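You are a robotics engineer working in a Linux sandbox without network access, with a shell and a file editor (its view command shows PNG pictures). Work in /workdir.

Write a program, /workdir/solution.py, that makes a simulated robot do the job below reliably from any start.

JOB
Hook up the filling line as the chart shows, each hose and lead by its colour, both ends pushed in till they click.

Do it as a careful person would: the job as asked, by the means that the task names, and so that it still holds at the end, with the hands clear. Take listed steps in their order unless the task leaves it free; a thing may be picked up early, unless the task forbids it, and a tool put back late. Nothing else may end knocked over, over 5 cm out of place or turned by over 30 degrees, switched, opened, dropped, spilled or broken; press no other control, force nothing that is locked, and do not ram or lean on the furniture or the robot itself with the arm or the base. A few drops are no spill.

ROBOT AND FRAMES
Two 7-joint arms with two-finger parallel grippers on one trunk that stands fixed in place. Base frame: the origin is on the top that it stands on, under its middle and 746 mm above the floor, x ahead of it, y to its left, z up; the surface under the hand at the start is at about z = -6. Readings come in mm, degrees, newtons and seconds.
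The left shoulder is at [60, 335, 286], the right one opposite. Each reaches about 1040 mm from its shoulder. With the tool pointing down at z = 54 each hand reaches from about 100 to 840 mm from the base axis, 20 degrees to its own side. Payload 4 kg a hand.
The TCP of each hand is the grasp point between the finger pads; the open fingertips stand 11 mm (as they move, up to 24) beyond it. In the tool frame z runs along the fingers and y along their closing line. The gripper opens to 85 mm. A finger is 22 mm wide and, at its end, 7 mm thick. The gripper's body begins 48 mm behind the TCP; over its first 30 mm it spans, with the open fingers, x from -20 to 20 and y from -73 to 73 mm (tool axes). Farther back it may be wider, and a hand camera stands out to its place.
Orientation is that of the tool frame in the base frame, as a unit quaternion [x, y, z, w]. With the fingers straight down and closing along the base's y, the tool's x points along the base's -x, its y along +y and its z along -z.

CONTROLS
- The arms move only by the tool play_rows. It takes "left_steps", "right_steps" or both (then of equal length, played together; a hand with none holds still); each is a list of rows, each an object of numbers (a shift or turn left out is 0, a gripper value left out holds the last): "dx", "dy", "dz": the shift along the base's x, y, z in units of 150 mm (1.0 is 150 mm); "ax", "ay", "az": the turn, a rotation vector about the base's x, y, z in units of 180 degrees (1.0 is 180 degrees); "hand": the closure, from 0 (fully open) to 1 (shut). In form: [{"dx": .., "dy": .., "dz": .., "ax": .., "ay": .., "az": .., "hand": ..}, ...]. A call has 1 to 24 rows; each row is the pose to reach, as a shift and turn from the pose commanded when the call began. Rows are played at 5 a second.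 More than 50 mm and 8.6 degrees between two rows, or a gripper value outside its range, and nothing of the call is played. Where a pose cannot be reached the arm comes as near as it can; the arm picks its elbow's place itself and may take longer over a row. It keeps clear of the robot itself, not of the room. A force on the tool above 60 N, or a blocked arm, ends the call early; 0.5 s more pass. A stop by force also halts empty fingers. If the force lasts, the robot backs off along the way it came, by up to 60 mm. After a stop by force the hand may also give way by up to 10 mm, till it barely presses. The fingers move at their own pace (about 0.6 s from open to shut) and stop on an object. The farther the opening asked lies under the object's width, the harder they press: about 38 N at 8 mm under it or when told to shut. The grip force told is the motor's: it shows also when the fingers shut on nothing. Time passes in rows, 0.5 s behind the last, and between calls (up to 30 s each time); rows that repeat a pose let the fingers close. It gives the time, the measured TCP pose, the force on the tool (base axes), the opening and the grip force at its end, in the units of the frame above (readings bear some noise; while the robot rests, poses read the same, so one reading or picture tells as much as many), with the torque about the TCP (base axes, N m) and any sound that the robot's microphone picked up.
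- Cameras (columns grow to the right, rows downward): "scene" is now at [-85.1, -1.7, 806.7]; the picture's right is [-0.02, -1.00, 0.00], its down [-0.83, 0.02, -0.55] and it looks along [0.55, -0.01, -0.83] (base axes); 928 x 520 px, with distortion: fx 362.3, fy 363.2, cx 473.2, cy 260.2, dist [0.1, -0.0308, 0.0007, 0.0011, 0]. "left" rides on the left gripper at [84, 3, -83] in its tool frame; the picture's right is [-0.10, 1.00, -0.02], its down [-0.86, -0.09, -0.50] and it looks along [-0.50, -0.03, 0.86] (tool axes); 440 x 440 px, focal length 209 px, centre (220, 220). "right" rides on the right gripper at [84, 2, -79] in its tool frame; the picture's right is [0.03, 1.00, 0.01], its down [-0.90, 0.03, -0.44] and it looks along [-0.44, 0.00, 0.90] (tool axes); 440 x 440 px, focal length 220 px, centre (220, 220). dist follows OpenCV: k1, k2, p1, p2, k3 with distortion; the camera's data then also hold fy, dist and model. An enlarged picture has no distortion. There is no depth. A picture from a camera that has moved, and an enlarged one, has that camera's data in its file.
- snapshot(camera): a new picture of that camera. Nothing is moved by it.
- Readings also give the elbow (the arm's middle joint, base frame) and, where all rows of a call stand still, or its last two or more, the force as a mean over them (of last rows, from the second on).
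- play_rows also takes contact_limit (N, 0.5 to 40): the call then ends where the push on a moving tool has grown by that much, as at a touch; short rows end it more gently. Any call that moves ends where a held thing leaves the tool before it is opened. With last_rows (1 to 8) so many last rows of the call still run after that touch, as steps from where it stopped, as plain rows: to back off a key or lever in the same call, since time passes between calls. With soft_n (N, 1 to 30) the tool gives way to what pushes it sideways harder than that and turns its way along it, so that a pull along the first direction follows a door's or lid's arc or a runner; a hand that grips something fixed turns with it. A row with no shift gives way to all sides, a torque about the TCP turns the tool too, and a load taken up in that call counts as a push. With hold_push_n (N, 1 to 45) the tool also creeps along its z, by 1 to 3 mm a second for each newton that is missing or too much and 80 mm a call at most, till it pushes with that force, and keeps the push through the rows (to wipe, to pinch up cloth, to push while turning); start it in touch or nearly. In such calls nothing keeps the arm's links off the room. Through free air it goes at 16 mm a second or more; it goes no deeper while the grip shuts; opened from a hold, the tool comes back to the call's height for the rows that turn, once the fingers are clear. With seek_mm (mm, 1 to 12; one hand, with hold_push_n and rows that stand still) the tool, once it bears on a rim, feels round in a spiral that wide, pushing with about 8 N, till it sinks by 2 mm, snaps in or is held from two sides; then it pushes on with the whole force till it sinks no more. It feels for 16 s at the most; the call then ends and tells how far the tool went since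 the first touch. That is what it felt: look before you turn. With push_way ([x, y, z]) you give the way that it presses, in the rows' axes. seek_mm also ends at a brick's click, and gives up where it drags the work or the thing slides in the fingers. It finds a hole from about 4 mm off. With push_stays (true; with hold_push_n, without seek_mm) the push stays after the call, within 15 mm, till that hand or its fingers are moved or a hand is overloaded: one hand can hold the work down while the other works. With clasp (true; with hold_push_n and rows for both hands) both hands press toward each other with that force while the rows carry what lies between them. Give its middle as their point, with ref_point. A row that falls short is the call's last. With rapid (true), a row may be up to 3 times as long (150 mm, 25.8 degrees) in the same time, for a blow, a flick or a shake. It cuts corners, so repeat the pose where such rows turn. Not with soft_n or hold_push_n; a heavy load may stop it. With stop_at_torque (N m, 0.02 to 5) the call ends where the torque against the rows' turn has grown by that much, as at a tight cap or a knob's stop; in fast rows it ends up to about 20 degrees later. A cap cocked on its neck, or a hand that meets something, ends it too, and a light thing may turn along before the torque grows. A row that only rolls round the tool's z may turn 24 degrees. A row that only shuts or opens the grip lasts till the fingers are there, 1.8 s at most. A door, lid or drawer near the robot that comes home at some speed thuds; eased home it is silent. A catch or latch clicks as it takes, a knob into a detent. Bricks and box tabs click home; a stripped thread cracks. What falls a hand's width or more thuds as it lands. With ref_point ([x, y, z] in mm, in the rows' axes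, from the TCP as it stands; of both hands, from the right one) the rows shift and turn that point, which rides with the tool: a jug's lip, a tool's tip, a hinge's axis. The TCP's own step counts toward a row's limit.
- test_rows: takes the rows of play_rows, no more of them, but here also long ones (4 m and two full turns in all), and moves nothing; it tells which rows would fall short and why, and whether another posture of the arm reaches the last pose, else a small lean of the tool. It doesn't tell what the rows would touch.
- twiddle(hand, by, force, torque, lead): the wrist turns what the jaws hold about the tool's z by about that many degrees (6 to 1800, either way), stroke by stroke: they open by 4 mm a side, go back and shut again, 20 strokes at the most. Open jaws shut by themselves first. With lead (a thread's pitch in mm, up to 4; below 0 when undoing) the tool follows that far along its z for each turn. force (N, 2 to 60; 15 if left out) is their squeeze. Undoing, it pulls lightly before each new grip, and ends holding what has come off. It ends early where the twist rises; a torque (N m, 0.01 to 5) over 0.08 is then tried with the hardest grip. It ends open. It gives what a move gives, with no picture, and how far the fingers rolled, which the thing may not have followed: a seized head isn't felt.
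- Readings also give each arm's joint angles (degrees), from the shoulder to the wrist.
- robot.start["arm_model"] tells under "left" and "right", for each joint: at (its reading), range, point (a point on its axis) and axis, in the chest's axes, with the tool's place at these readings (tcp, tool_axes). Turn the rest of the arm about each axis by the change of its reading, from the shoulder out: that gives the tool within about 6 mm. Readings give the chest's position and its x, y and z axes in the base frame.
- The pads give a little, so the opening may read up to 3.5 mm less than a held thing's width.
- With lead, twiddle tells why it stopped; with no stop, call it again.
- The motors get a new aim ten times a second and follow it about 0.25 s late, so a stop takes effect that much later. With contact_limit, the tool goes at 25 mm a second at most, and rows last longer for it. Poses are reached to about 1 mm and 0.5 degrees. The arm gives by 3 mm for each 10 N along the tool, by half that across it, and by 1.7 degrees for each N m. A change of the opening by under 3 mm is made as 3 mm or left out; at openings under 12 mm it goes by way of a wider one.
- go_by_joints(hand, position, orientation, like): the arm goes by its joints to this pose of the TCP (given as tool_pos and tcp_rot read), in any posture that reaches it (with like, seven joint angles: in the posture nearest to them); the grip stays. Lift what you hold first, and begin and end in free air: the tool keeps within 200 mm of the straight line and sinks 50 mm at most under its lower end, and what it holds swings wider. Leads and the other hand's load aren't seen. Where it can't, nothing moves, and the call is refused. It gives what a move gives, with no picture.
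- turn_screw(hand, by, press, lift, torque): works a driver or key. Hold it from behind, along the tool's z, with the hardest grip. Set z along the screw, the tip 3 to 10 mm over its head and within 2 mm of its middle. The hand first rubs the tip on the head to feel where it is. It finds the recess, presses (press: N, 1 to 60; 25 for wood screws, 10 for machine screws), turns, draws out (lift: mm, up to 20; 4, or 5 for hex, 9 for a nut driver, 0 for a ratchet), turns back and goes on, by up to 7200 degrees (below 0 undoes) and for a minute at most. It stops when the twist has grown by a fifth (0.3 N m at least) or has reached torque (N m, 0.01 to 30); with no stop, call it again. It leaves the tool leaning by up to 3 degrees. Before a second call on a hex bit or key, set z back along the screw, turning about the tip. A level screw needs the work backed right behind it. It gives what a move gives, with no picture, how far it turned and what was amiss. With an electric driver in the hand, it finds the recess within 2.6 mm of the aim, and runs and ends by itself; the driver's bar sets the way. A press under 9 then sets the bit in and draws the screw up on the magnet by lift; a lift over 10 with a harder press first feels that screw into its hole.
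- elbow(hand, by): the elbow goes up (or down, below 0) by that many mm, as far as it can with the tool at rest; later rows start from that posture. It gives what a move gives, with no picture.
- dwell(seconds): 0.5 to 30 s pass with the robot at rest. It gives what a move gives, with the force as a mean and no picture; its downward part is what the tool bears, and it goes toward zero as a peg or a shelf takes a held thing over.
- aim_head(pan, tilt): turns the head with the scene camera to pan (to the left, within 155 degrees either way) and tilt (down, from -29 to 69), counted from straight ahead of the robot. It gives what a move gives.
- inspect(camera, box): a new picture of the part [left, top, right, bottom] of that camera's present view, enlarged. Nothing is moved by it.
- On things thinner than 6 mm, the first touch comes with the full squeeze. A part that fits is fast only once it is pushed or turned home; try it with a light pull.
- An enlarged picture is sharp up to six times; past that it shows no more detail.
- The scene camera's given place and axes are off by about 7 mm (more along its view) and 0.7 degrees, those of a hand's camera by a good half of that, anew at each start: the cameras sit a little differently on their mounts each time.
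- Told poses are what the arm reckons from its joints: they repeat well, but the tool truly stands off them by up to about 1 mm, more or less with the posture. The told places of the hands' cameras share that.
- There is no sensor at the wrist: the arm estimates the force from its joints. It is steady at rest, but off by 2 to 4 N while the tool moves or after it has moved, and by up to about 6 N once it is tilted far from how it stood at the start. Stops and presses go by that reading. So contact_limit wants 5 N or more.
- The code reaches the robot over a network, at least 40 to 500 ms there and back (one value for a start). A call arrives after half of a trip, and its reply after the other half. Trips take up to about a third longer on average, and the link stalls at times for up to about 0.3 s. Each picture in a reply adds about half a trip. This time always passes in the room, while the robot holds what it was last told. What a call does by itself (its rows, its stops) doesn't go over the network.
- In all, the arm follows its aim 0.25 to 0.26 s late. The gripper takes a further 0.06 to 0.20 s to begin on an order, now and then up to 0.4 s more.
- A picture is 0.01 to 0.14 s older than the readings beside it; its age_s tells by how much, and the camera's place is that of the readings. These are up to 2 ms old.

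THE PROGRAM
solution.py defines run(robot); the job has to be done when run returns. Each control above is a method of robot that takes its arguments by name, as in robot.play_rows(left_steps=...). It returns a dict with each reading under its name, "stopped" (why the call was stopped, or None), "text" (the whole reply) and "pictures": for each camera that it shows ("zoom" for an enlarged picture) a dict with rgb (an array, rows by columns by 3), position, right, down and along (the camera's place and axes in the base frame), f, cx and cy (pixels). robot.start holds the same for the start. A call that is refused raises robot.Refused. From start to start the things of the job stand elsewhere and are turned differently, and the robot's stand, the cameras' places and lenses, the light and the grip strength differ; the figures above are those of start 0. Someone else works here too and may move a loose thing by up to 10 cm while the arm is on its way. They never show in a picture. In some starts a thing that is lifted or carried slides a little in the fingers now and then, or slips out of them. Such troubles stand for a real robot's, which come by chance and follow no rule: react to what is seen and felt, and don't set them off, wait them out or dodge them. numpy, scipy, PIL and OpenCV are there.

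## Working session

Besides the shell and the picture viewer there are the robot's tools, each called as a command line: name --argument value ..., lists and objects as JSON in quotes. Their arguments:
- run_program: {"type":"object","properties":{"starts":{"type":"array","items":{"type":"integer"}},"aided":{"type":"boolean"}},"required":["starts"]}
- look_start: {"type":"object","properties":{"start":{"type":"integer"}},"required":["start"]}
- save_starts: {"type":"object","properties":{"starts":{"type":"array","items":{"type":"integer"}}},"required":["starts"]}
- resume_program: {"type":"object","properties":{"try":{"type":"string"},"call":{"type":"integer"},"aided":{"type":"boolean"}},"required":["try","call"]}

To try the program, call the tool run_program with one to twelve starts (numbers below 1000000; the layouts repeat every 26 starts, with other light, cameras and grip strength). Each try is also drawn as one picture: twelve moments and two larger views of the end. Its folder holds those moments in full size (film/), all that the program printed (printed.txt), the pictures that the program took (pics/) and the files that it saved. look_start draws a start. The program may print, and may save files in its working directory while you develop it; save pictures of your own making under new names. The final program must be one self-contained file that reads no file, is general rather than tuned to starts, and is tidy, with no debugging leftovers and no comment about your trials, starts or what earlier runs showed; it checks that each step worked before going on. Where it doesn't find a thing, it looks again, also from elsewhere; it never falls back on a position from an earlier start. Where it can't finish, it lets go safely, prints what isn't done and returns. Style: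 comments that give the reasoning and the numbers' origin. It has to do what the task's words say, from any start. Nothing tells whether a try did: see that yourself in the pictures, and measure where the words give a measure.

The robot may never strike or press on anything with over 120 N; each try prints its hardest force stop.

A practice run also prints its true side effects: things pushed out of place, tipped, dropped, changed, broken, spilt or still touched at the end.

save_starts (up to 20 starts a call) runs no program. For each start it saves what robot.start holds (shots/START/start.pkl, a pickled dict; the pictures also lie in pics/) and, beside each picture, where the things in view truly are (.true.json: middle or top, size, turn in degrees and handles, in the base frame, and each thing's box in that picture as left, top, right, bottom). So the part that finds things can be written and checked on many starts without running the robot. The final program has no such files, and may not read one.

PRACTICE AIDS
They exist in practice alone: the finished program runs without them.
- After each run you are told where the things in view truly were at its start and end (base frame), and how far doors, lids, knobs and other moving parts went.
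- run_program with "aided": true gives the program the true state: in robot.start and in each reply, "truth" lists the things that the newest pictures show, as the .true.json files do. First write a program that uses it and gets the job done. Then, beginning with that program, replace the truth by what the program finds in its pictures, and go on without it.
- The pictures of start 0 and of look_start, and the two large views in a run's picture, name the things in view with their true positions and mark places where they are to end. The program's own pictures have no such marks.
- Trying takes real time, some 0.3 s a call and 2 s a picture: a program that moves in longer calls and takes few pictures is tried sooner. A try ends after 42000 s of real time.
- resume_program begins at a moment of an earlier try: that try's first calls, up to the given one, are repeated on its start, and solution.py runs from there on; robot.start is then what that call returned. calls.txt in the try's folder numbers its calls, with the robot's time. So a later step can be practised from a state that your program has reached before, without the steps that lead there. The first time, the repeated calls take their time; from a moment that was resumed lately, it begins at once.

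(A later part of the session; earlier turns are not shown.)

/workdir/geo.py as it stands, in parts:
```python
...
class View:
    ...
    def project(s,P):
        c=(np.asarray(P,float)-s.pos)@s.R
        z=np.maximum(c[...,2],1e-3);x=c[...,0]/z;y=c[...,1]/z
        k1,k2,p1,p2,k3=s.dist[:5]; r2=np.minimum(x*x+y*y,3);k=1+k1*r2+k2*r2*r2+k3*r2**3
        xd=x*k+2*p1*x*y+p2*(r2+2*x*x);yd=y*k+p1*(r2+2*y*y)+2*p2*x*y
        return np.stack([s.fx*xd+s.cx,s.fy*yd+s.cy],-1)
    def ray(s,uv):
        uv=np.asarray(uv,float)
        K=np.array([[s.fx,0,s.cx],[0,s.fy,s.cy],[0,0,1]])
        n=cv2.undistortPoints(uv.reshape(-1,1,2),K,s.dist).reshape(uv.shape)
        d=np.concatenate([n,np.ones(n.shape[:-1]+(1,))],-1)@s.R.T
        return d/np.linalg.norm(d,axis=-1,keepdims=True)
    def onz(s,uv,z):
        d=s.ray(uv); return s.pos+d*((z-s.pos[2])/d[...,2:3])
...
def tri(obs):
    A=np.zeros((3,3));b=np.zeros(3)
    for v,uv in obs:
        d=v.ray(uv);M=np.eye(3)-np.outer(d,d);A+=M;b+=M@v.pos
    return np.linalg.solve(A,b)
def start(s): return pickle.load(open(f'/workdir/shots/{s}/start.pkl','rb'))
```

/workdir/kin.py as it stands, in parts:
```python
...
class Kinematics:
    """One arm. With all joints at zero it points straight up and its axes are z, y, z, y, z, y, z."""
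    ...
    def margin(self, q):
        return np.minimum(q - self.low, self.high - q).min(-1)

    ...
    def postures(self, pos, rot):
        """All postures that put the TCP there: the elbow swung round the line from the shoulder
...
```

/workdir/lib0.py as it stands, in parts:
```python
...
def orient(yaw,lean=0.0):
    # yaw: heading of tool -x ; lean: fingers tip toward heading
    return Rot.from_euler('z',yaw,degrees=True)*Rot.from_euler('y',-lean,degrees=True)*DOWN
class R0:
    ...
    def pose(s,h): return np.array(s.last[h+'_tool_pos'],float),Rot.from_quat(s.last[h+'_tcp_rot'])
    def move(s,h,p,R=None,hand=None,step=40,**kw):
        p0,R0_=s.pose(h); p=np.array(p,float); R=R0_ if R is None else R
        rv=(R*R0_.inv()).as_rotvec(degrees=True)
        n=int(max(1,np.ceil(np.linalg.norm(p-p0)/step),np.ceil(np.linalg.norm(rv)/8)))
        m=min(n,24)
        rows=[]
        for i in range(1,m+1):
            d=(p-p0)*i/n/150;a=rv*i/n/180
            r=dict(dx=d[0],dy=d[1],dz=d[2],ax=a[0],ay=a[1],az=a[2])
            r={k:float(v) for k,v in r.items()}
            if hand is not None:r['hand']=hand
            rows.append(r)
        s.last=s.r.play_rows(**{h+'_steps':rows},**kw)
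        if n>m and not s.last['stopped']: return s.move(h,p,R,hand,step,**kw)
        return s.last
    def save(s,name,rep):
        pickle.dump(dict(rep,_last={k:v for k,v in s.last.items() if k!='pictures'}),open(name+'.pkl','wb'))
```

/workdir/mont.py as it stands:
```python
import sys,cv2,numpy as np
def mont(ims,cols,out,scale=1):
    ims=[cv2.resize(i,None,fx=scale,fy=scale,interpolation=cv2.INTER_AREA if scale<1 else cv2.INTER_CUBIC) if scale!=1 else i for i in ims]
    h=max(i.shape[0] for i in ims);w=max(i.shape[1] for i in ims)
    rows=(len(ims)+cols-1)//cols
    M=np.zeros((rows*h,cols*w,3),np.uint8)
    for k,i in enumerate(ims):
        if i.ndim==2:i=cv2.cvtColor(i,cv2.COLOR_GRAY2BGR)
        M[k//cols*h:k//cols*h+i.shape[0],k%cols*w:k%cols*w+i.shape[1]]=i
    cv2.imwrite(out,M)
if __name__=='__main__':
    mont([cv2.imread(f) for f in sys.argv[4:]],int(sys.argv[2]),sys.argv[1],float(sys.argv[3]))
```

View /workdir/v/a.jpg

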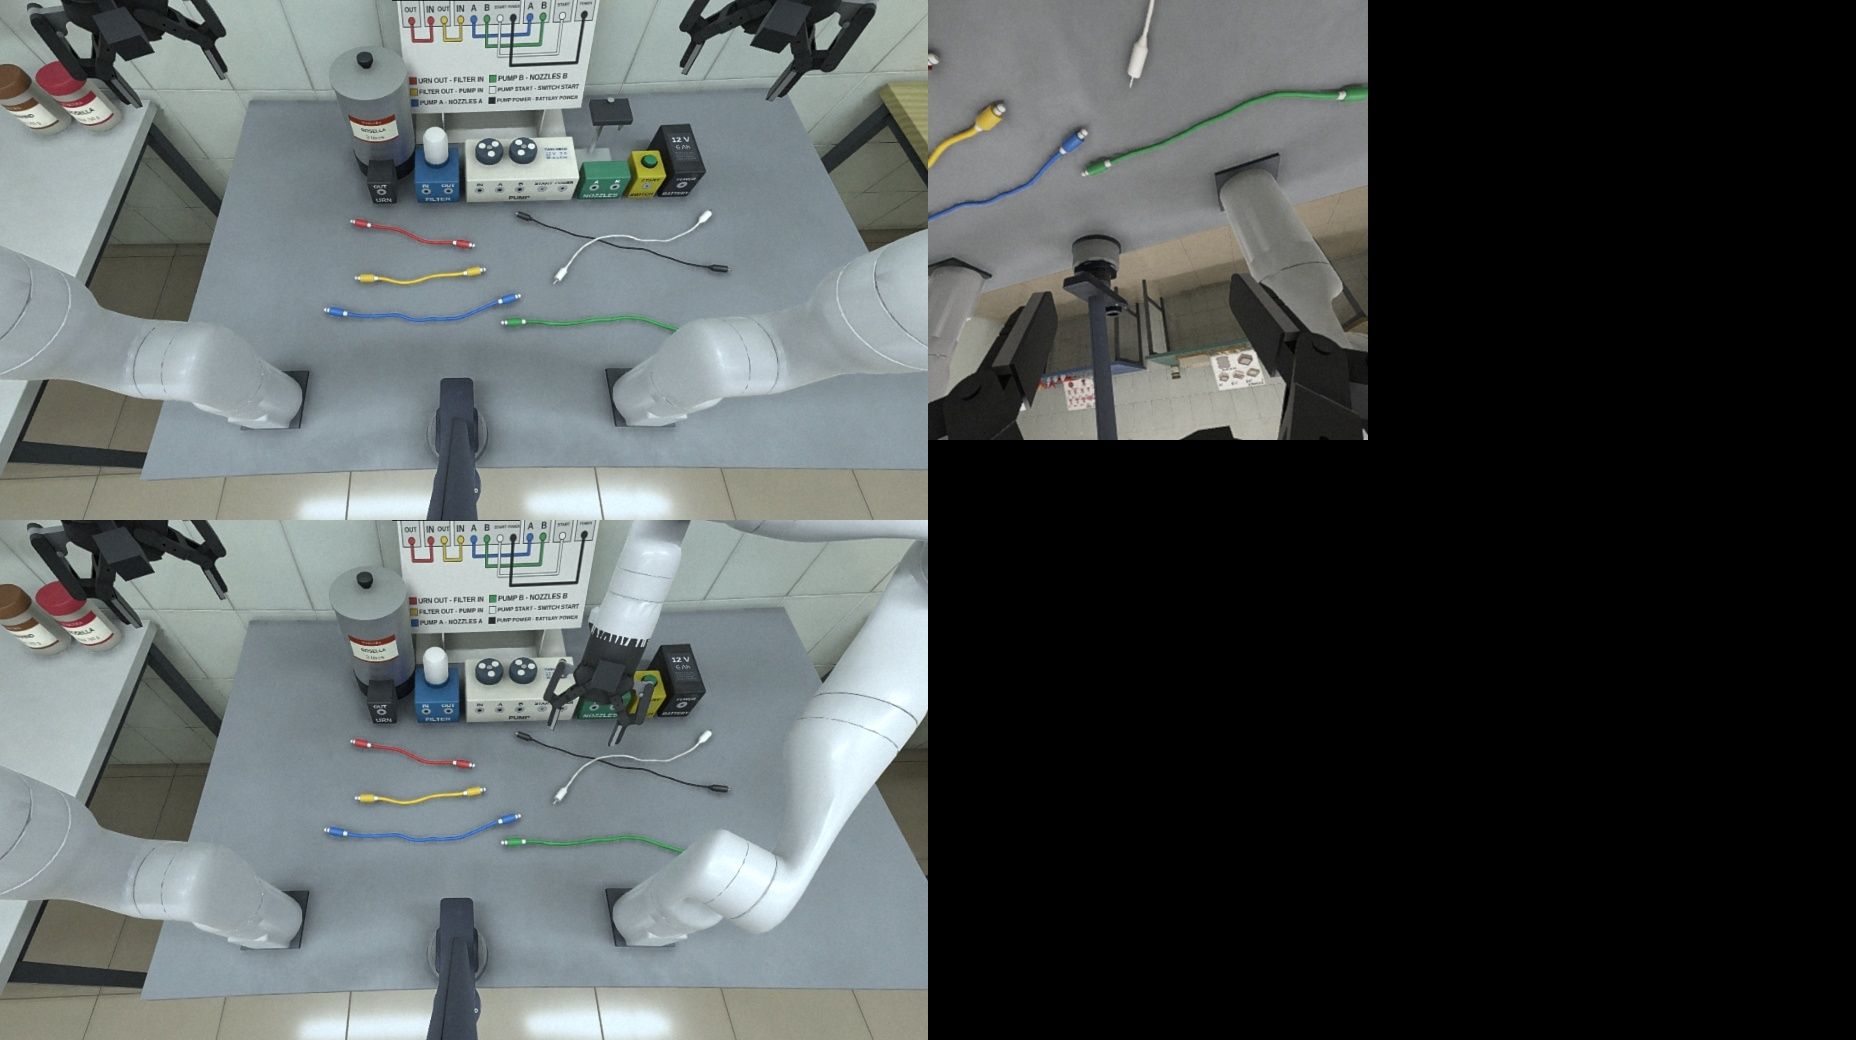

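```bash
cd /workdir; python3 -c "
from geo import *
np.set_printoptions(precision=1,suppress=True,linewidth=150)
L=lambda n,c='zoom':View(pickle.load(open(f'runs/004_start24/{n}.pkl','rb'))['pictures'][c])
z=[L(f'z{i}') for i in range(4)]
T=-8
B=[z[0].onz(p,T) for p in [(240,440),(352,438),(450,436),(650,433),(684,432)]]+[z[1].onz((700,422),T)]+[z[2].onz(p,T) for p in [(375,416),(405,414),(530,412),(553,410),(693,407)]]
print(np.array(B))
B=np.array(B);a,b=np.polyfit(B[:,1],B[:,0],1);print(a,b)
def onface(v,uv,d=0):
    r=v.ray(uv);n=np.array([1,-a,0]);t=(b+d-n@v.pos)/(n@r);return v.pos+t*r-[0,0,T]
for i,p in [(0,(281,385)),(0,(492,380)),(0,(598,378)),(0,(748,375)),(0,(843,373)),(1,(570,369)),(1,(665,367)),(2,(108,364)),(2,(352,359)),(2,(501,356)),(2,(659,353))]: print('sock',onface(z[i],p))
for n,i,p,q in [('urn',0,(270,342),(280,232)),('filt',0,(545,337),(620,175)),('pump',0,(780,332),(700,138)),('noz',2,(410,315),(412,250)),('sw',2,(520,314),(510,194)),('bat',2,(700,296),(630,74))]:
    t=onface(z[i],p);print(n,t,z[i].onz(q,t[2]+T))
sc=View(dict(pickle.load(open('runs/004_start24/s0.pkl','rb'))['pictures']['scene']))
print('table back',sc.onz([(260,100),(700,91),(780,90)],T),'front',sc.onz([(150,478),(600,468),(870,250)],T))
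print('urn',[onface(sc,(370,100),d) for d in (30,40)],onface(sc,(364,58),110), onface(z[0],(150,190),110),onface(z[0],(442,180),110))
print('cartridge',onface(z[0],(535,115),45))
print('chart',[onface(sc,(490,112),d) for d in (150,180,210)],sc.onz([(450,140),(560,135)],T))
h=[L(f'h{i}','right') for i in range(5)]
print(tri([(h[1],(193,403)),(h[2],(301,390)),(z[3],(434,372))]), tri([(h[3],(241,423)),(sc,(612,122))]),tri([(h[3],(260,380)),(sc,(583,108))]))
"
```

```text
[[ 488.2  186.9   -8. ]
 [ 488.6  132.    -8. ]
 [ 489.1   83.8   -8. ]
 [ 489.4  -14.6   -8. ]
 [ 489.8  -31.3   -8. ]
 [ 491.8 -274.    -8. ]
 [ 491.4 -388.8   -8. ]
 [ 492.4 -403.9   -8. ]
 [ 492.6 -466.1   -8. ]
 [ 493.7 -477.8   -8. ]
 [ 494.5 -547.7   -8. ]]
-0.007515496824182937 489.5341755399314
sock [488.3 159.8  43.1]
sock [489.1  60.2  44. ]
sock [489.5  10.2  44. ]
sock [490.  -60.7  44.3]
sock [ 490.3 -105.6   44.5]
sock [ 491.  -201.4   44.3]
sock [ 491.4 -246.5   44.5]
sock [ 491.4 -246.4   43.9]
sock [ 492.3 -362.6   44.4]
sock [ 492.8 -433.7   44.6]
sock [ 493.4 -509.2   44.7]
urn [488.3 159.7  75. ] [553.1 159.3  67. ]
filt [489.3  33.9  75. ] [585.8  -1.5  67. ]
pump [490.1 -73.8  75.6] [608.1 -40.5  67.6]
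noz [ 492.4 -378.7   76.2] [ 530.6 -387.    68.2]
sw [ 492.8 -430.    75.5] [ 564.5 -440.7   67.5]
bat [ 493.4 -508.3   86.1] [ 629.9 -509.1   78.1]
table back [[ 818.4  503.5   -8. ]
 [ 829.4 -655.6   -8. ]
 [ 822.5 -855.2   -8. ]] front [[ -71.5  515.    -8. ]
 [ -74.2 -248.1   -8. ]
 [ 345.7 -877.5   -8. ]]
urn [array([518.4, 145.2, 266.1]), array([528.4, 147.6, 257.3])] [598.4 157.3 286.9] [597.8 229.   55.4] [598.9  85.6  58.9]
cartridge [534.3  34.5 166.8]
chart [array([640.2, -85.2, 124.5]), array([670.2, -88.7,  96.7]), array([700.2, -92.1,  68.8])] [[ 680.7    5.4   -8. ]
 [ 691.1 -274.6   -8. ]]
[679.  -89.5 114.9] [ 575.6 -333.8  142.7] [ 661.5 -296.4  101.2]
```

```bash
cd /workdir; cat > sock0.py <<'E'
def find_socket(v,guess,across,hole,reach=9,res=0.2):
    n=int((reach+12)/res);g=np.arange(-n,n+1)*res
    U,W=np.meshgrid(g,g)
    P=guess+U[...,None]*across+W[...,None]*np.array([0,0,-1.])
    uv=v.project(P).astype(np.float32)
    im=cv2.remap(v.rgb,uv[...,0],uv[...,1],cv2.INTER_LINEAR)
    gray=im.astype(np.float32).mean(2)
    m=int(8.5/res);t=np.arange(-m,m+1)*res;r=np.hypot(*np.meshgrid(t,t))
    T=np.clip((r-hole)/0.6+.5,0,1).astype(np.float32)
    sc=np.nan_to_num(cv2.matchTemplate(gray,T,cv2.TM_CCOEFF_NORMED,mask=(r<8.5).astype(np.float32)),posinf=0,neginf=0)
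    i,j=np.unravel_index(sc.argmax(),sc.shape)
    return sc[i,j],v.project(P[i+m,j+m]),im
E
cat > ex3.py <<'E'
def run(robot):
    b=R0(robot); st=robot.start
    np.set_printoptions(precision=2,suppress=True,linewidth=150)
    K={h:Kinematics(st['arm_model'][h],st['chest position']) for h in('left','right')}
    def gj(h,p,R,q0=None):
        Q=K[h].postures(np.array(p,float),R.as_matrix());Q=Q[K[h].margin(Q)>3]
        q=Q[np.argmin(((Q-(b.last[h+'_joint angles'] if q0 is None else q0))**2).sum(1))]
        b.last=robot.go_by_joints(hand=h,position=[float(x) for x in p],orientation=[float(x) for x in R.as_quat()],like=[float(x) for x in q])
    mount={}
    for h in K:
        v=View(st['pictures'][h]);p,R=b.pose(h);mount[h]=(R.inv().apply(v.pos-p),R.as_matrix().T@v.R,v)
    def zoom(h,P,half,name):
        p,R=b.pose(h);v=mount[h][2];v.pos=p+R.apply(mount[h][0]);v.R=R.as_matrix()@mount[h][1]
        c=np.clip(v.project(P),half,440-half)
        r=robot.inspect(camera=h,box=[int(c[0]-half),int(c[1]-half),int(c[0]+half),int(c[1]+half)]);b.save(name,r)
        return View(r['pictures']['zoom'])
    gj('right',[330,-310,460],orient(-30),[0,0,0,90,0,90,150])
    h='left';S=np.array([488.3,159.8,36.]);obs=[]
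    for k,(p,yaw,lean) in enumerate([([440,160,70],0,12),([380,160,50],0,20),([440,110,70],35,12),([440,210,70],-30,12),([420,160,120],0,0)]):
        gj(h,p,orient(yaw,lean))
        v=zoom(h,S,50,f'sock{k}');sc,uv,im=find_socket(v,S,np.array([0,-1.,0]),4.5,14);obs.append((v,uv));print(sc,uv)
    S=tri(obs);print(S,[(v.project(S)-uv)/v.fx*np.linalg.norm(S-v.pos) for v,uv in obs])
    for k,(P,yaw) in enumerate([([446,216,0],74-90),([311,-219,-1],141-90),([463,-153,-1],63-90)]):
        P=np.array(P,float);R=orient(yaw,-20)
        gj(h,P+[-100,0,150],orient(yaw,0))
        if k==2: R=orient(yaw+180,-20);gj(h,P+[-100,0,150],R)
        gj(h,P+[0,0,150 if k!=0 else 215]-R.apply(mount[h][0]),R)
        zoom(h,P,55 if k else 38,f'plug{k}')
        gj(h,P+[-100,0,150],R)
    gj(h,[380,216,100],orient(74,12))
E
cat lib0.py geo.py kin.py sock0.py ex3.py > solution.py
```

```text
(no output)
```

run_program --starts '[24]'

```text
start 24: the program ran to its end; ended at 58 s after 25 calls; force stops 0; side effects: none; picture: runs/006_start24/film.png
truly, at the start (base frame, mm): red hose middle [416.0, 100.0, -3.0]; red coupler middle [446.0, 216.0, 0.0], turned 164.0 degrees; red coupler middle [390.0, -17.0, 0.0], turned 166.0 degrees; yellow hose middle [308.0, 76.0, -3.0]; yellow coupler middle [308.0, 191.0, 0.0], turned 179.0 degrees; yellow coupler middle [322.0, -38.0, 0.0], turned -169.0 degrees; blue hose middle [225.0, 66.0, -4.0]; blue coupler middle [233.0, 245.0, 0.0], turned -12.0 degrees; blue coupler middle [258.0, -109.0, 0.0], turned -163.0 degrees; green hose middle [208.0, -293.0, -4.0]; green coupler middle [207.0, -113.0, 0.0], turned -177.0 degrees; white lead middle [395.0, -379.0, -4.0]; white plug middle [311.0, -219.0, -1.0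], turned 51.0 degrees; white plug middle [455.0, -554.0, -1.0], turned -137.0 degrees; black lead middle [388.0, -349.0, -5.0]; black plug middle [463.0, -153.0, -1.0], turned -27.0 degrees
truly, at the end (base frame, mm): red hose middle [416.0, 100.0, -3.0]; red coupler middle [446.0, 216.0, 0.0], turned 164.0 degrees; red coupler middle [390.0, -17.0, 0.0], turned 166.0 degrees; yellow hose middle [308.0, 76.0, -3.0]; yellow coupler middle [308.0, 191.0, 0.0], turned 179.0 degrees; yellow coupler middle [322.0, -38.0, 0.0], turned -169.0 degrees; blue hose middle [225.0, 66.0, -4.0]; blue coupler middle [233.0, 245.0, 0.0], turned -12.0 degrees; blue coupler middle [258.0, -109.0, 0.0], turned -163.0 degrees; green hose middle [208.0, -293.0, -4.0]; green coupler middle [207.0, -113.0, 0.0], turned -177.0 degrees; green coupler middle [179.0, -468.0, 0.0], turned -18.0 degrees; white lead middle [395.0, -379.0, -4.0]; white plug middle [311.0, -219.0, -1.0], turned 51.0 degrees; white plug middle [455.0, -554.0, -1.0], turned -137.0 degrees; black lead middle [388.0, -349.0, -5.0]
0.95244485 [275.66 263.67]
0.96975935 [263.31 241.39]
0.944452 [205.58 265.78]
0.920345 [309.46 237.4 ]
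0.9509309 [262.22 269.11]
[502.65 167.58  34.99] [array([0.13, 0.34]), array([-0.23, -0.42]), array([0.16, 0.3 ]), array([-0.2, -0.4]), array([-0.04,  0.23])]
```

```bash
cd /workdir; python3 -c "
from geo import *;from mont import *
L=lambda n,c='zoom':View(pickle.load(open(f'runs/006_start24/{n}.pkl','rb'))['pictures'][c])
ims=[]
for k,(P,yaw) in enumerate([([446,216,0],74),([311,-219,-1],141),([463,-153,-1],63)]):
    v=L(f'plug{k}');a=np.radians(yaw);e=np.array([np.cos(a),np.sin(a),0]);n=np.array([e[1],-e[0],0])
    U,W=np.meshgrid(np.arange(-35,35,.05),np.arange(-12,12,.05))
    uv=v.project(np.array(P)+U[...,None]*e+W[...,None]*n).astype(np.float32)
    im=cv2.remap(v.rgb,uv[...,0],uv[...,1],cv2.INTER_CUBIC)[...,::-1].copy()
    for x in range(0,1400,20):cv2.line(im,(x,0),(x,30 if x%100==0 else 12),(0,255,255))
    ims.append(im)
mont(ims,1,'v/a.jpg',0.5)
mont([L(f'sock{k}').rgb[...,::-1] for k in range(3)],3,'v/b.jpg',.7)
"
```

```text
(no output)
```

View /workdir/v/a.jpg

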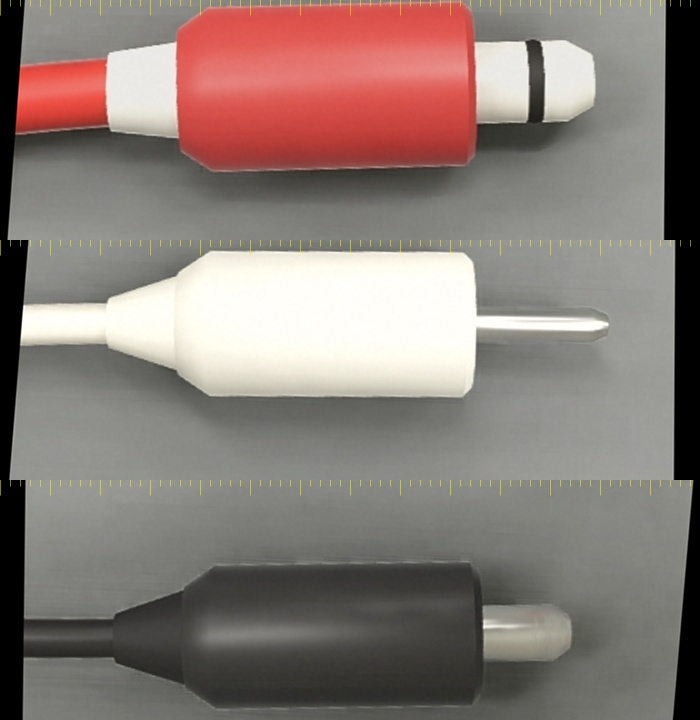

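View /workdir/v/b.jpg

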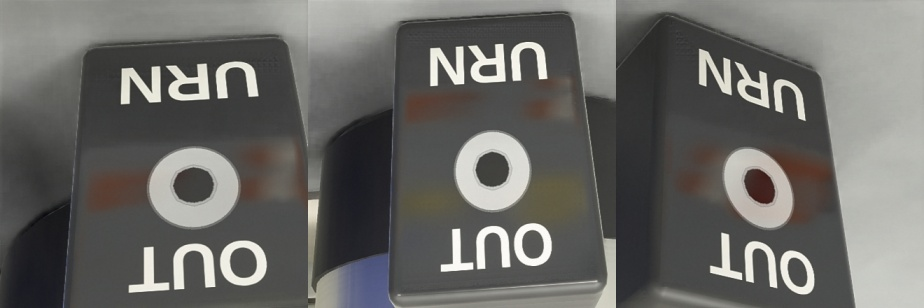

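```bash
cd /workdir; python3 - <<'E'
s=open('ex3.py').read()
head=s[:s.index("    gj('right',[330")].replace("for h in K:\n        v=View(st['pictures'][h])","for h in ['left']:\n        v=View(robot.snapshot(camera=h)['pictures'][h])").replace("st['arm_model'][h]","AM[h]")
import pickle
am=pickle.load(open('shots/24/start.pkl','rb'))['arm_model']
open('exhead.py','w').write(f"AM={am}\n"+head+'''
    h='left'
    def show(n,r=None):
        r=r or b.last;b.last=r
        print(n,r['t'],r[h+'_tool_pos'],'F',r[h+'_wrist_force'],'T',r[h+'_wrist_torque'],'gap',r[h+'_finger_gap'],r[h+'_grip_force'],r['stopped'],{k:v for k,v in r.items() if not k.startswith(('left_','right_','chest','head','left j','right j')) and k not in('text','t','stopped','pictures','truth')})
''')
E
cat > ex4.py <<'E'
    print(st.keys())
    b.move(h,[380,280,30],orient(74,0),hand=0.8);show('a')
    b.move(h,[380,280,5],orient(74,0),step=1.5,contact_limit=6);show('touch')
    b.move(h,[380,280,30],orient(74,0),hand=0.6);show('a')
    b.move(h,[380,280,5],orient(74,0),step=1.5,contact_limit=6);show('touch')
    b.move(h,[380,280,60]);show('up')
    R=orient(74,10);e=np.array([np.cos(np.radians(74)),np.sin(np.radians(74)),0]);C=np.array([446.5,215,0.]);G=C+e*(12-17)
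    tcp=G-R.apply([0,0,19.5])
    b.move(h,tcp+[0,0,40],R);show('above');robot.snapshot(camera=h)
    b.move(h,tcp,R,step=8);show('down');zoom(h,C,60,'open')
    b.move(h,tcp,R,hand=1.0);show('shut');zoom(h,C,60,'shut')
    p,Rm=b.pose(h);tip=Rm.inv().apply(C+24*e-p);tip[1]=0;print(tip)
    b.move(h,tcp+[0,0,50],R);show('lift')
    S=np.array([502.65,167.58,35]);R=orient(0,10)
    b.move(h,S-[15,0,0]-R.apply(tip),R);show('pre');zoom(h,S-[20,0,0],60,'pre');robot.snapshot(camera=h)
    b.move(h,S+[4,0,0]-R.apply(tip),R,step=2,contact_limit=6);show('touch');zoom(h,S-[10,0,0],60,'touch')
    show('seek',robot.play_rows(left_steps=[dict(dx=0.)]*5,hold_push_n=35,seek_mm=5,push_way=[1,0,0]));zoom(h,S-[10,0,0],60,'in')
    print(b.last['text'])
    p,_=b.pose(h)
    show('dwell',robot.dwell(seconds=0.5))
    b.move(h,p-[6,0,0],step=.5,contact_limit=5);show('pull')
    b.move(h,b.pose(h)[0],hand=0.7);show('open')
    b.move(h,p+[-10,0,80]);show('up');robot.snapshot(camera=h);robot.snapshot(camera='scene')
E
cat lib0.py geo.py kin.py sock0.py exhead.py ex4.py > solution.py
```

```text
(no output)
```

resume_program --try "runs/006_start24" --call 25 --aided true

```text
start 24: the program ran to its end; ended at 92 s after 26 calls; force stops 0; side effects: none; picture: runs/007_start24/film.png
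truly, at the start (base frame, mm): red hose middle [416.0, 100.0, -3.0]; red coupler middle [446.0, 216.0, 0.0], turned 164.0 degrees; red coupler middle [390.0, -17.0, 0.0], turned 166.0 degrees; yellow hose middle [308.0, 76.0, -3.0]; yellow coupler middle [308.0, 191.0, 0.0], turned 179.0 degrees; yellow coupler middle [322.0, -38.0, 0.0], turned -169.0 degrees; blue hose middle [225.0, 66.0, -4.0]; blue coupler middle [233.0, 245.0, 0.0], turned -12.0 degrees; blue coupler middle [258.0, -109.0, 0.0], turned -163.0 degrees; green hose middle [208.0, -293.0, -4.0]; green coupler middle [207.0, -113.0, 0.0], turned -177.0 degrees; white lead middle [395.0, -379.0, -4.0]; white plug middle [311.0, -219.0, -1.0], turned 51.0 degrees; white plug middle [455.0, -554.0, -1.0], turned -137.0 degrees; black lead middle [388.0, -349.0, -5.0]; black plug middle [463.0, -153.0, -1.0], turned -27.0 degrees
truly, at the end (base frame, mm): red hose middle [390.0, 114.0, 19.0]; red coupler middle [488.0, 167.0, 39.0], turned 168.0 degrees; red coupler middle [329.0, 16.0, 1.0], turned 174.0 degrees; yellow hose middle [308.0, 76.0, -3.0]; yellow coupler middle [308.0, 191.0, 0.0], turned -1.0 degrees; yellow coupler middle [322.0, -39.0, 0.0], turned -168.0 degrees; blue hose middle [225.0, 66.0, -4.0]; blue coupler middle [233.0, 245.0, 0.0], turned -12.0 degrees; blue coupler middle [258.0, -109.0, 0.0], turned -163.0 degrees; green hose middle [208.0, -293.0, -4.0]; green coupler middle [207.0, -113.0, 0.0], turned -177.0 degrees; green coupler middle [179.0, -468.0, 0.0], turned -18.0 degrees; white lead middle [395.0, -379.0, -4.0]; white plug middle [311.0, -219.0, -1.0], turned 51.0 degrees; white plug middle [455.0, -554.0, -1.0], turned -137.0 degrees; black lead middle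 [388.0, -349.0, -5.0]
.1 stopped in row 10 (left hand): the force on the tool changed by as much as was asked; the commanded pose now lies on the row's line, as far along as the tool got {'stopped in row 10 (left hand)': "the force on the tool changed by as much as was asked; the commanded pose now lies on the row's line, as far along as the tool got"}
seek 85.8 [484.3, 166.3, 58.9] F [-1.6, 0.6, -0.3] T [-0.36, -0.07, 0.07] gap 16.4 42.2 stopped in row 5 (left hand): it sank and bears again, or is held from two sides; the commanded pose is now the measured one {'the left tool went since the first touch': [13.2, -1.1, 5.0], 'stopped in row 5 (left hand)': 'it sank and bears again, or is held from two sides; the commanded pose is now the measured one'}
t: 85.8
left_tool_pos: [484.3, 166.3, 58.9]
left_tcp_rot: [-0.001, 1.0, 0.011, -0.003]
left_wrist_force: [-1.6, 0.6, -0.3]
left_mean force: [-14.44, 0.03, 0.61]
left_wrist_torque: [-0.36, -0.07, 0.07]
left_finger_gap: 16.4
left_grip_force: 42.2
left_joint angles: [0.8, 43.8, -32.6, 101.8, 33.1, 45.3, 129.3]
left_elbow: [349.0, 333.0, 592.0]
right_tool_pos: [330.0, -310.0, 459.9]
right_tcp_rot: [0.259, 0.966, 0.001, 0.001]
right_wrist_force: [-0.5, 1.7, -0.8]
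right_mean force: [-0.53, 1.66, -0.82]
right_wrist_torque: [-0.3, -0.11, -0.2]
right_finger_gap: 85.0
right_grip_force: 0.1
right_joint angles: [3.8, -5.2, 0.0, 83.4, -0.1, 101.6, 146.2]
right_elbow: [21.9, -338.1, 704.8]
left joints allow a turn about the tool's z of: [70.0, -360.0]
the left tool went since the first touch: [13.2, -1.1, 5.0]
chest position: [0.1, -0.0, 285.9]
chest axes: [[1.0, 0.0, 0.0], [0.0, 1.0, 0.0], [0.0, 0.0, 1.0]]
head pan, tilt: [-0.9, 64.0]
stopped in row 5 (left hand): it sank and bears again, or is held from two sides; the commanded pose is now the measured one
dwell 87.1 [484.3, 166.3, 58.8] F [-1.3, 0.6, -0.9] T [-0.36, -0.12, 0.08] gap 16.4 41.8 None {}
pull 89.1 [484.2, 166.3, 58.8] F [-0.5, 0.5, -0.8] T [-0.36, -0.25, 0.1] gap 16.4 41.6 stopped in row 7 (left hand): the force on the tool changed by as much as was asked; the commanded pose now lies on the row's line, as far along as the tool got {'stopped in row 7 (left hand)': "the force on the tool changed by as much as was asked; the commanded pose now lies on the row's line, as far along as the tool got"}
open 90.2 [484.2, 166.3, 58.7] F [0.4, -0.1, -0.2] T [-0.17, 0.1, -0.02] gap 25.5 0.0 None {}
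up 91.4 [474.0, 166.3, 139.3] F [1.1, 0.6, -1.5] T [-0.12, 0.19, -0.04] gap 25.5 0.1 None {}
```

```bash
cd /workdir; head -14 runs/007_start24/printed.txt | cut -c1-170 | tail -13; python3 mont.py v/a.jpg 4 0.8 $(ls runs/007_start24/pics/*.png | grep -v scene | tail -8)
```

```text
a 59.5 [379.6, 279.8, 29.9] F [0.3, 0.8, 0.8] T [-0.11, 0.09, 0.05] gap 17.1 0.0 None {}
touch 62.6 [380.1, 279.5, 16.3] F [-1.0, 0.9, 0.6] T [-0.18, -0.11, 0.12] gap 17.1 0.0 stopped in row 13 (left hand): the force on the tool changed by as much as was aske
a 64.0 [380.0, 279.6, 30.0] F [-0.5, 0.7, -1.9] T [-0.25, -0.1, -0.05] gap 33.9 0.1 None {}
touch 66.9 [379.6, 279.7, 15.4] F [-0.9, 0.4, -0.7] T [-0.12, -0.09, 0.14] gap 33.9 0.2 stopped in row 12 (left hand): the force on the tool changed by as much as was ask
up 67.8 [380.3, 280.9, 59.7] F [0.6, 0.3, -1.3] T [-0.03, 0.11, -0.07] gap 33.9 0.1 None {}
above 69.1 [444.8, 206.6, 59.3] F [-0.5, 0.9, -0.6] T [-0.2, 0.06, 0.02] gap 33.9 0.2 None {}
down 71.0 [444.3, 206.8, 19.4] F [0.2, 0.0, -0.1] T [0.06, -0.02, 0.17] gap 33.9 0.0 None {}
shut 72.4 [444.0, 207.1, 19.3] F [-0.5, 0.1, -0.1] T [0.09, -0.09, 0.15] gap 16.4 41.7 None {}
[-28.56   0.    24.48]
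lift 73.5 [444.0, 207.1, 69.2] F [0.7, -0.6, -2.0] T [0.11, 0.05, -0.04] gap 16.4 41.7 None {}
pre 76.1 [454.9, 167.3, 53.6] F [0.3, -0.3, -1.3] T [0.03, 0.04, 0.01] gap 16.4 41.7 None {}
touch 79.2 [470.9, 167.5, 54.1] F [-1.4, -0.3, -1.4] T [-0.05, -0.15, 0.03] gap 16.4 42.1 stopped in row 10 (left hand): the force on the tool changed by as much as was a
seek 85.8 [484.3, 166.3, 58.9] F [-1.6, 0.6, -0.3] T [-0.36, -0.07, 0.07] gap 16.4 42.2 stopped in row 5 (left hand): it sank and bears again, or is held from two sides; 
```

View /workdir/v/a.jpg

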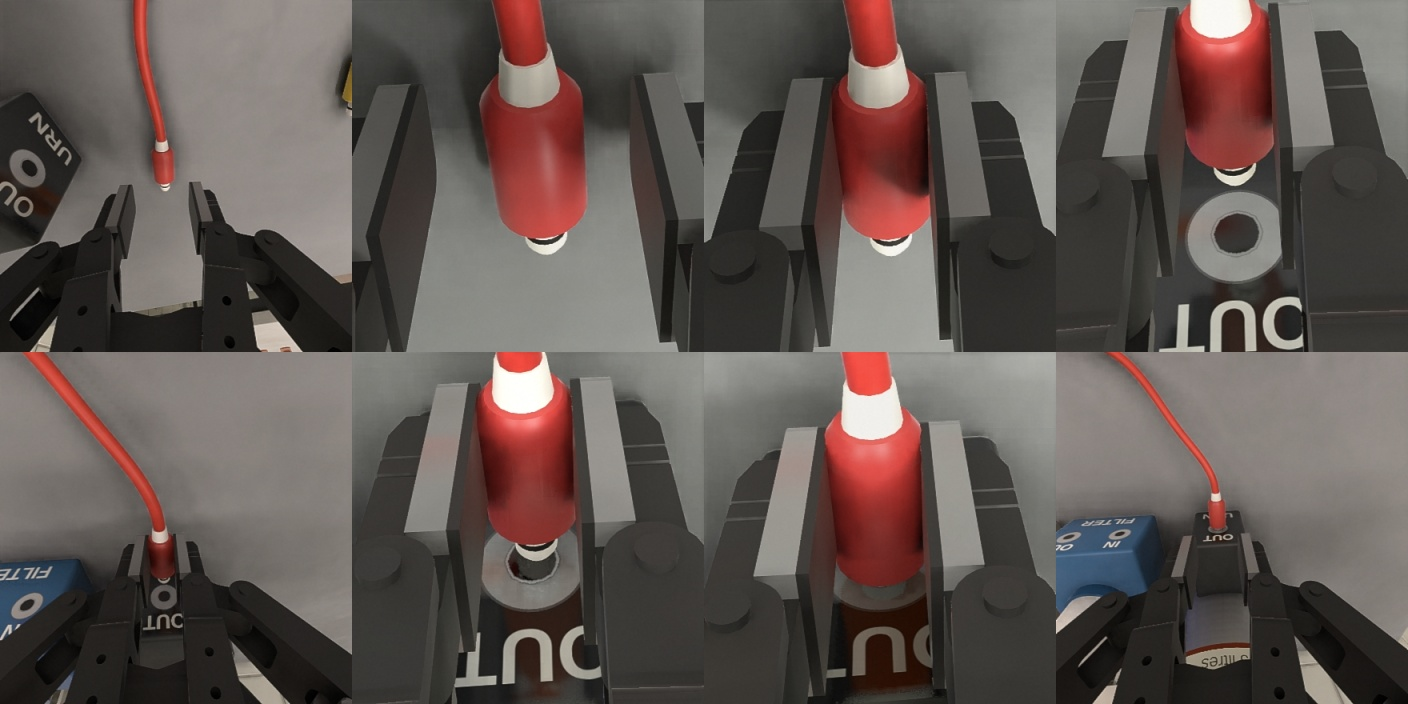

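```bash
cd /workdir; sed -n 34,46p runs/007_start24/calls.txt; sed -i "s/,r\['stopped'\],{k:v/,str(r['stopped'])[:60],{k:v/; s/'left j','right j'/'left j','right j','stopped'/" exhead.py
cat > ex5.py <<'E'
    S=np.array([502.65,167.58,35]);R=orient(0,10);tip=np.array([-28.56,0,24.48])
    for k,d in enumerate([-4,-2,0,1,2,3,4,5,6,7,8,9,10,11,12,13,14,15,16,17,18,19]):
        b.move(h,S+[d,0,0]-R.apply(tip),R,step=3);show(f'd{d}')
        if d in(0,6): zoom(h,S-[10,0,0],60,'touch')
        if 'click' in b.last['text'] or abs(b.last[h+'_wrist_force'][0])>45:break
    print(b.last['text'][-200:])
    zoom(h,S-[10,0,0],60,'in')
    for d in [13,12,11,10.5,10]:
        b.move(h,S+[d,0,0]-R.apply(tip),R,step=3);show(f'back{d}')
        if b.last[h+'_wrist_force'][0]>6:break
    p,_=b.pose(h)
    b.move(h,b.pose(h)[0],hand=0.7);show('open')
    b.move(h,p+[-10,0,80]);show('up');robot.snapshot(camera=h)
E
cat lib0.py geo.py kin.py sock0.py exhead.py ex5.py > solution.py
```

```text
34 71.0 s play_rows
35 71.0 s inspect
36 72.4 s play_rows
37 72.5 s inspect
38 73.5 s play_rows
39 76.1 s play_rows
40 76.2 s inspect
41 76.3 s snapshot
42 79.2 s play_rows
43 79.2 s inspect
44 85.8 s play_rows
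45 85.9 s inspect
46 87.1 s dwell
```

resume_program --try "runs/007_start24" --call 40

```text
start 24: the program ran to its end; ended at 104 s after 33 calls; force stops 0; side effects: none; picture: runs/008_start24/film.png
truly, at the start (base frame, mm): red hose middle [416.0, 100.0, -3.0]; red coupler middle [446.0, 216.0, 0.0], turned 164.0 degrees; red coupler middle [390.0, -17.0, 0.0], turned 166.0 degrees; yellow hose middle [308.0, 76.0, -3.0]; yellow coupler middle [308.0, 191.0, 0.0], turned 179.0 degrees; yellow coupler middle [322.0, -38.0, 0.0], turned -169.0 degrees; blue hose middle [225.0, 66.0, -4.0]; blue coupler middle [233.0, 245.0, 0.0], turned -12.0 degrees; blue coupler middle [258.0, -109.0, 0.0], turned -163.0 degrees; green hose middle [208.0, -293.0, -4.0]; green coupler middle [207.0, -113.0, 0.0], turned -177.0 degrees; white lead middle [395.0, -379.0, -4.0]; white plug middle [311.0, -219.0, -1.0], turned 51.0 degrees; white plug middle [455.0, -554.0, -1.0], turned -137.0 degrees; black lead middle [388.0, -349.0, -5.0]; black plug middle [463.0, -153.0, -1.0], turned -27.0 degrees
truly, at the end (base frame, mm): red hose middle [389.0, 118.0, 15.0]; red coupler middle [488.0, 167.0, 38.0], turned -94.0 degrees; red coupler middle [330.0, 22.0, 0.0], turned 162.0 degrees; yellow hose middle [308.0, 76.0, -3.0]; yellow coupler middle [308.0, 191.0, 0.0], turned 179.0 degrees; yellow coupler middle [322.0, -38.0, 0.0], turned -168.0 degrees; blue hose middle [225.0, 66.0, -4.0]; blue coupler middle [233.0, 245.0, 0.0], turned -12.0 degrees; blue coupler middle [258.0, -109.0, 0.0], turned -163.0 degrees; green hose middle [208.0, -293.0, -4.0]; green coupler middle [207.0, -113.0, 0.0], turned -177.0 degrees; green coupler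 middle [179.0, -468.0, 0.0], turned -18.0 degrees; white lead middle [395.0, -379.0, -4.0]; white plug middle [311.0, -219.0, -1.0], turned 51.0 degrees; white plug middle [455.0, -554.0, -1.0], turned -137.0 degrees; black lead middle [388.0, -349.0, -5.0]
, 55.3] F [-0.4, -1.0, -0.9] T [-0.13, 0.02, -0.05] gap 16.4 41.7 None {}
d3 81.8 [472.0, 167.4, 55.4] F [-2.5, 0.2, 3.0] T [-0.17, -0.02, -0.07] gap 16.4 41.5 None {}
d4 82.6 [472.2, 167.5, 55.6] F [-6.8, -0.9, 7.0] T [-0.13, -0.08, -0.15] gap 16.4 41.8 None {}
d5 83.6 [472.7, 167.6, 53.9] F [-14.3, -0.3, 9.7] T [-0.15, -0.05, -0.04] gap 16.4 41.6 None {}
d6 84.6 [474.0, 167.2, 52.4] F [-16.5, -2.1, 7.9] T [0.0, 0.03, 0.0] gap 16.4 41.6 None {}
d7 85.8 [474.2, 167.2, 52.6] F [-21.9, -2.2, 7.8] T [-0.03, 0.01, 0.04] gap 16.4 41.9 None {}
d8 86.7 [477.6, 166.8, 52.8] F [-23.0, -3.6, 5.7] T [0.04, 0.21, -0.09] gap 16.4 41.8 None {}
d9 87.5 [478.1, 167.1, 52.8] F [-23.0, -5.1, 2.1] T [-0.1, 0.15, -0.14] gap 16.4 41.7 None {}
d10 88.3 [478.5, 167.1, 52.8] F [-25.7, -4.7, 1.2] T [-0.16, 0.31, -0.16] gap 16.4 41.6 None {}
d11 89.3 [478.5, 167.1, 52.8] F [-30.6, -6.0, 1.1] T [-0.18, 0.44, -0.15] gap 16.4 42.1 None {}
d12 90.3 [478.5, 167.1, 52.8] F [-34.5, -6.2, -1.0] T [-0.17, 0.52, -0.16] gap 16.4 41.6 None {}
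d13 91.3 [481.5, 167.1, 52.9] F [-36.8, -6.9, -2.3] T [-0.27, 0.71, -0.19] gap 16.4 41.7 None {}
d14 92.3 [483.9, 166.9, 52.8] F [-37.0, -7.9, -3.9] T [-0.36, 0.78, -0.24] gap 16.4 41.5 None {}
d15 93.2 [486.5, 167.3, 53.4] F [-34.4, -8.2, -5.6] T [-0.27, 0.57, -0.22] gap 16.4 41.8 None {}
d16 94.0 [486.6, 167.2, 53.4] F [-34.8, -8.4, -5.5] T [-0.31, 0.59, -0.21] gap 16.4 41.8 None {}
d17 94.8 [488.7, 167.2, 54.5] F [-31.5, -9.3, -7.4] T [-0.2, 0.74, -0.24] gap 16.4 41.4 None {}
d18 95.5 [488.7, 167.2, 54.5] F [-31.5, -9.3, -7.3] T [-0.19, 0.76, -0.23] gap 16.4 41.5 None {}
d19 96.3 [488.8, 167.1, 54.5] F [-32.4, -10.5, -5.6] T [-0.32, 0.74, -0.17] gap 16.4 41.7 None {}
0]
left joints allow a turn about the tool's z of: [80.0, -360.0]
chest position: [0.1, -0.0, 285.9]
chest axes: [[1.0, 0.0, -0.0001], [0.0, 1.0, 0.0], [0.0001, 0.0, 1.0]]
head pan, tilt: [-0.9, 64.0]
back13 97.5 [488.7, 167.1, 54.5] F [-22.9, -11.3, -8.5] T [-0.21, 0.81, -0.18] gap 16.4 42.4 None {}
back12 98.7 [488.6, 167.2, 54.4] F [-10.4, -14.2, -13.9] T [-0.21, 0.56, -0.24] gap 16.4 41.7 None {}
back11 99.8 [488.5, 167.3, 54.4] F [0.9, -14.4, -16.3] T [-0.32, 0.39, -0.24] gap 16.4 41.8 None {}
back10.5 101.0 [487.9, 167.2, 56.0] F [12.7, -14.6, -17.6] T [-0.13, -0.03, -0.44] gap 16.4 41.8 None {}
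open 102.5 [487.9, 167.0, 55.9] F [-0.7, -0.4, -0.2] T [-0.01, -0.13, -0.1] gap 25.5 0.1 None {}
up 103.7 [472.7, 176.3, 142.5] F [0.1, 0.9, -2.0] T [-0.07, -0.11, -0.1] gap 25.5 0.1 None {}
```

```bash
cd /workdir; head -5 runs/008_start24/printed.txt | cut -c1-170; grep -il "click" runs/00[78]_start24/*.txt;  python3 -c "
import pickle
for n in ['touch','in']:
  d=pickle.load(open(f'runs/007_start24/{n}.pkl','rb'));print([t for t in d['truth'] if t['name']=='red coupler'],d['text'])
"; python3 mont.py v/a.jpg 3 1 $(ls runs/008_start24/pics/*.png | grep -v scene | tail -3)
```

```text
d-4 77.7 [466.9, 167.1, 54.2] F [-0.2, -0.2, -1.6] T [-0.13, -0.06, 0.01] gap 16.4 41.9 None {}
d-2 78.5 [467.7, 168.1, 54.0] F [-0.2, -0.8, -1.7] T [-0.1, -0.11, 0.08] gap 16.4 41.7 None {}
d0 79.3 [470.6, 167.8, 53.9] F [-1.5, 0.0, -1.0] T [-0.28, -0.23, 0.05] gap 16.4 42.3 None {}
d1 80.2 [471.1, 167.1, 53.6] F [-1.6, 0.6, -0.7] T [-0.32, -0.07, -0.07] gap 16.4 42.0 None {}
d2 81.0 [472.0, 167.7, 55.3] F [-0.4, -1.0, -0.9] T [-0.13, 0.02, -0.05] gap 16.4 41.7 None {}
[{'name': 'red coupler', 'centre': [480.0, 167.0, 35.0], 'size': [16.0, 16.0, 48.0], 'yaw': 139.0, 'tilt': 90, 'foot_top_z': [27.0, 44.0]}, {'name': 'red coupler', 'centre': [329.0, 16.0, 1.0], 'size': [16.0, 16.0, 48.0], 'yaw': 173.0, 'tilt': 87, 'foot_top_z': [-10.0, 12.0]}] 3.67 times; it has an f, cx and cy of its own
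[{'name': 'red coupler', 'centre': [488.0, 167.0, 39.0], 'size': [16.0, 16.0, 48.0], 'yaw': 169.0, 'tilt': 86, 'foot_top_z': [30.0, 49.0]}, {'name': 'red coupler', 'centre': [329.0, 16.0, 1.0], 'size': [16.0, 16.0, 48.0], 'yaw': 174.0, 'tilt': 87, 'foot_top_z': [-11.0, 13.0]}] 3.67 times; it has an f, cx and cy of its own
```

View /workdir/v/a.jpg

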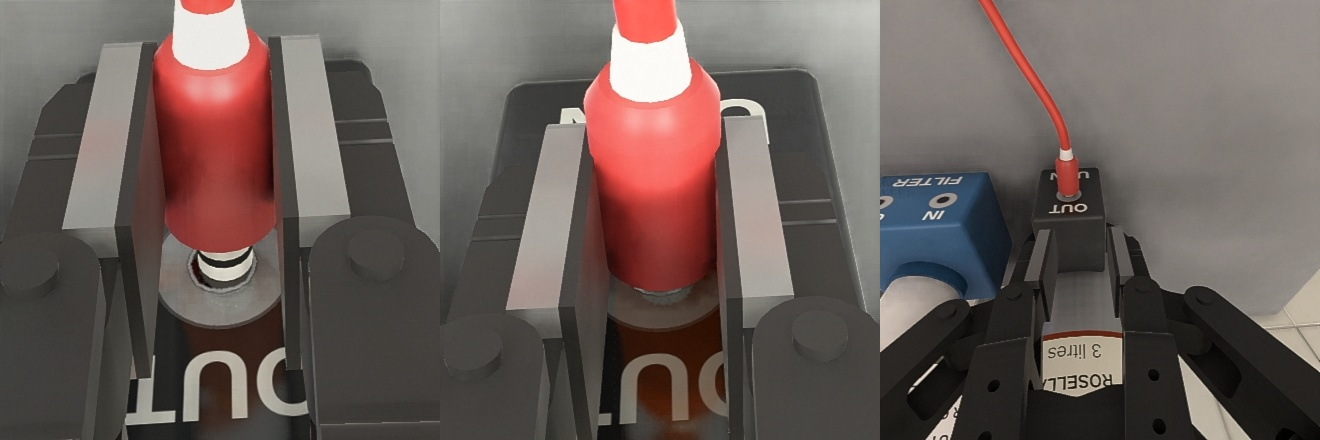

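```bash
cd /workdir; cat > t1.py <<'E'
from geo import *
exec(open('sock0.py').read())
from scipy.optimize import least_squares
from scipy.spatial.transform import Rotation as Rot
np.set_printoptions(precision=2,suppress=True,linewidth=150)
S=np.array([502.65,167.58,35]);obs=[]
for k in range(5):
    d=pickle.load(open(f'runs/006_start24/sock{k}.pkl','rb'));v=View(d['pictures']['zoom'])
    sc,uv,im=find_socket(v,S,np.array([0,-1.,0]),4.5,3,0.08);obs.append((v,uv))
def res(x,w=1):
    r=[]
    for v,uv in obs:
        R=v.R@Rot.from_rotvec(x[6:9],degrees=True).as_matrix();c=(x[:3]-v.pos-v.R@x[3:6])@R
        r+=list((c[:2]/c[2]-(uv-[v.cx,v.cy])/v.fx)*c[2]/0.15)
    return np.r_[r,x[3:6]/2.5,x[6:]/0.3]
s=least_squares(res,np.r_[S,np.zeros(6)]);print(s.x,s.fun,np.sqrt(np.diag(np.linalg.inv(s.jac.T@s.jac))))
E
python3 t1.py
python3 - <<'E'
s=open('/workdir/lib0.py').read()
s=s.replace("p0,R0_=s.pose(h); p=","p0,R0_=s.cmd[h] if kw.pop('cmd',0) else s.pose(h); p=").replace("        if n>m and","        s.cmd[h]=(p,R)\n        if n>m and")
open('/workdir/lib0.py','w').write(s)
E
cat > ex5.py <<'E'
    S=np.array([502.65,167.2,37.3]);R=orient(0,10);tip=np.array([-28.56,0,24.48])
    p=S+[-15,0,0]-R.apply(tip);gj(h,p,R);b.cmd[h]=(p,R)
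    def tr():print('    ',[(t['centre'],t['tilt']) for t in robot.snapshot(camera=h)['truth'] if t['name']=='red coupler' and t['centre'][2]>20],(b.pose(h)[1]*R.inv()).as_rotvec(degrees=True))
    for k,d in enumerate([-4,0,2,4,6,8,10,12,14,15,16,17,18,19,20]):
        b.move(h,S+[d,0,0]-R.apply(tip),R,step=3,cmd=1);show(f'd{d} {b.cmd[h][0]}')
        if d>=8:tr()
        if 'click' in b.last['text'] or abs(b.last[h+'_wrist_force'][0])>48:break
    print(b.last['text'][-100:])
    zoom(h,S-[10,0,0],60,'in')
    for d in range(d-4,8,-1):
        b.move(h,S+[d,0,0]-R.apply(tip),R,step=3,cmd=1);show(f'back{d}')
        if b.last[h+'_wrist_force'][0]>4:break
    p,_=b.pose(h)
    b.move(h,b.pose(h)[0],hand=0.7);show('open')
    b.move(h,p+[-10,0,80]);show('up');robot.snapshot(camera=h)
E
cat lib0.py geo.py kin.py sock0.py exhead.py ex5.py > solution.py
```

```text
[503.55 166.41  36.41  -0.92   3.19   1.92   0.19  -0.02   0.15] [ 0.18  1.02 -0.24 -0.35  0.08 -0.27 -0.27 -0.3   0.23 -0.03 -0.37  1.28  0.77  0.64 -0.08  0.51] [0.23 0.36 1.25 0.65 0.94 2.19 0.17 0.19 0.2 ]
```

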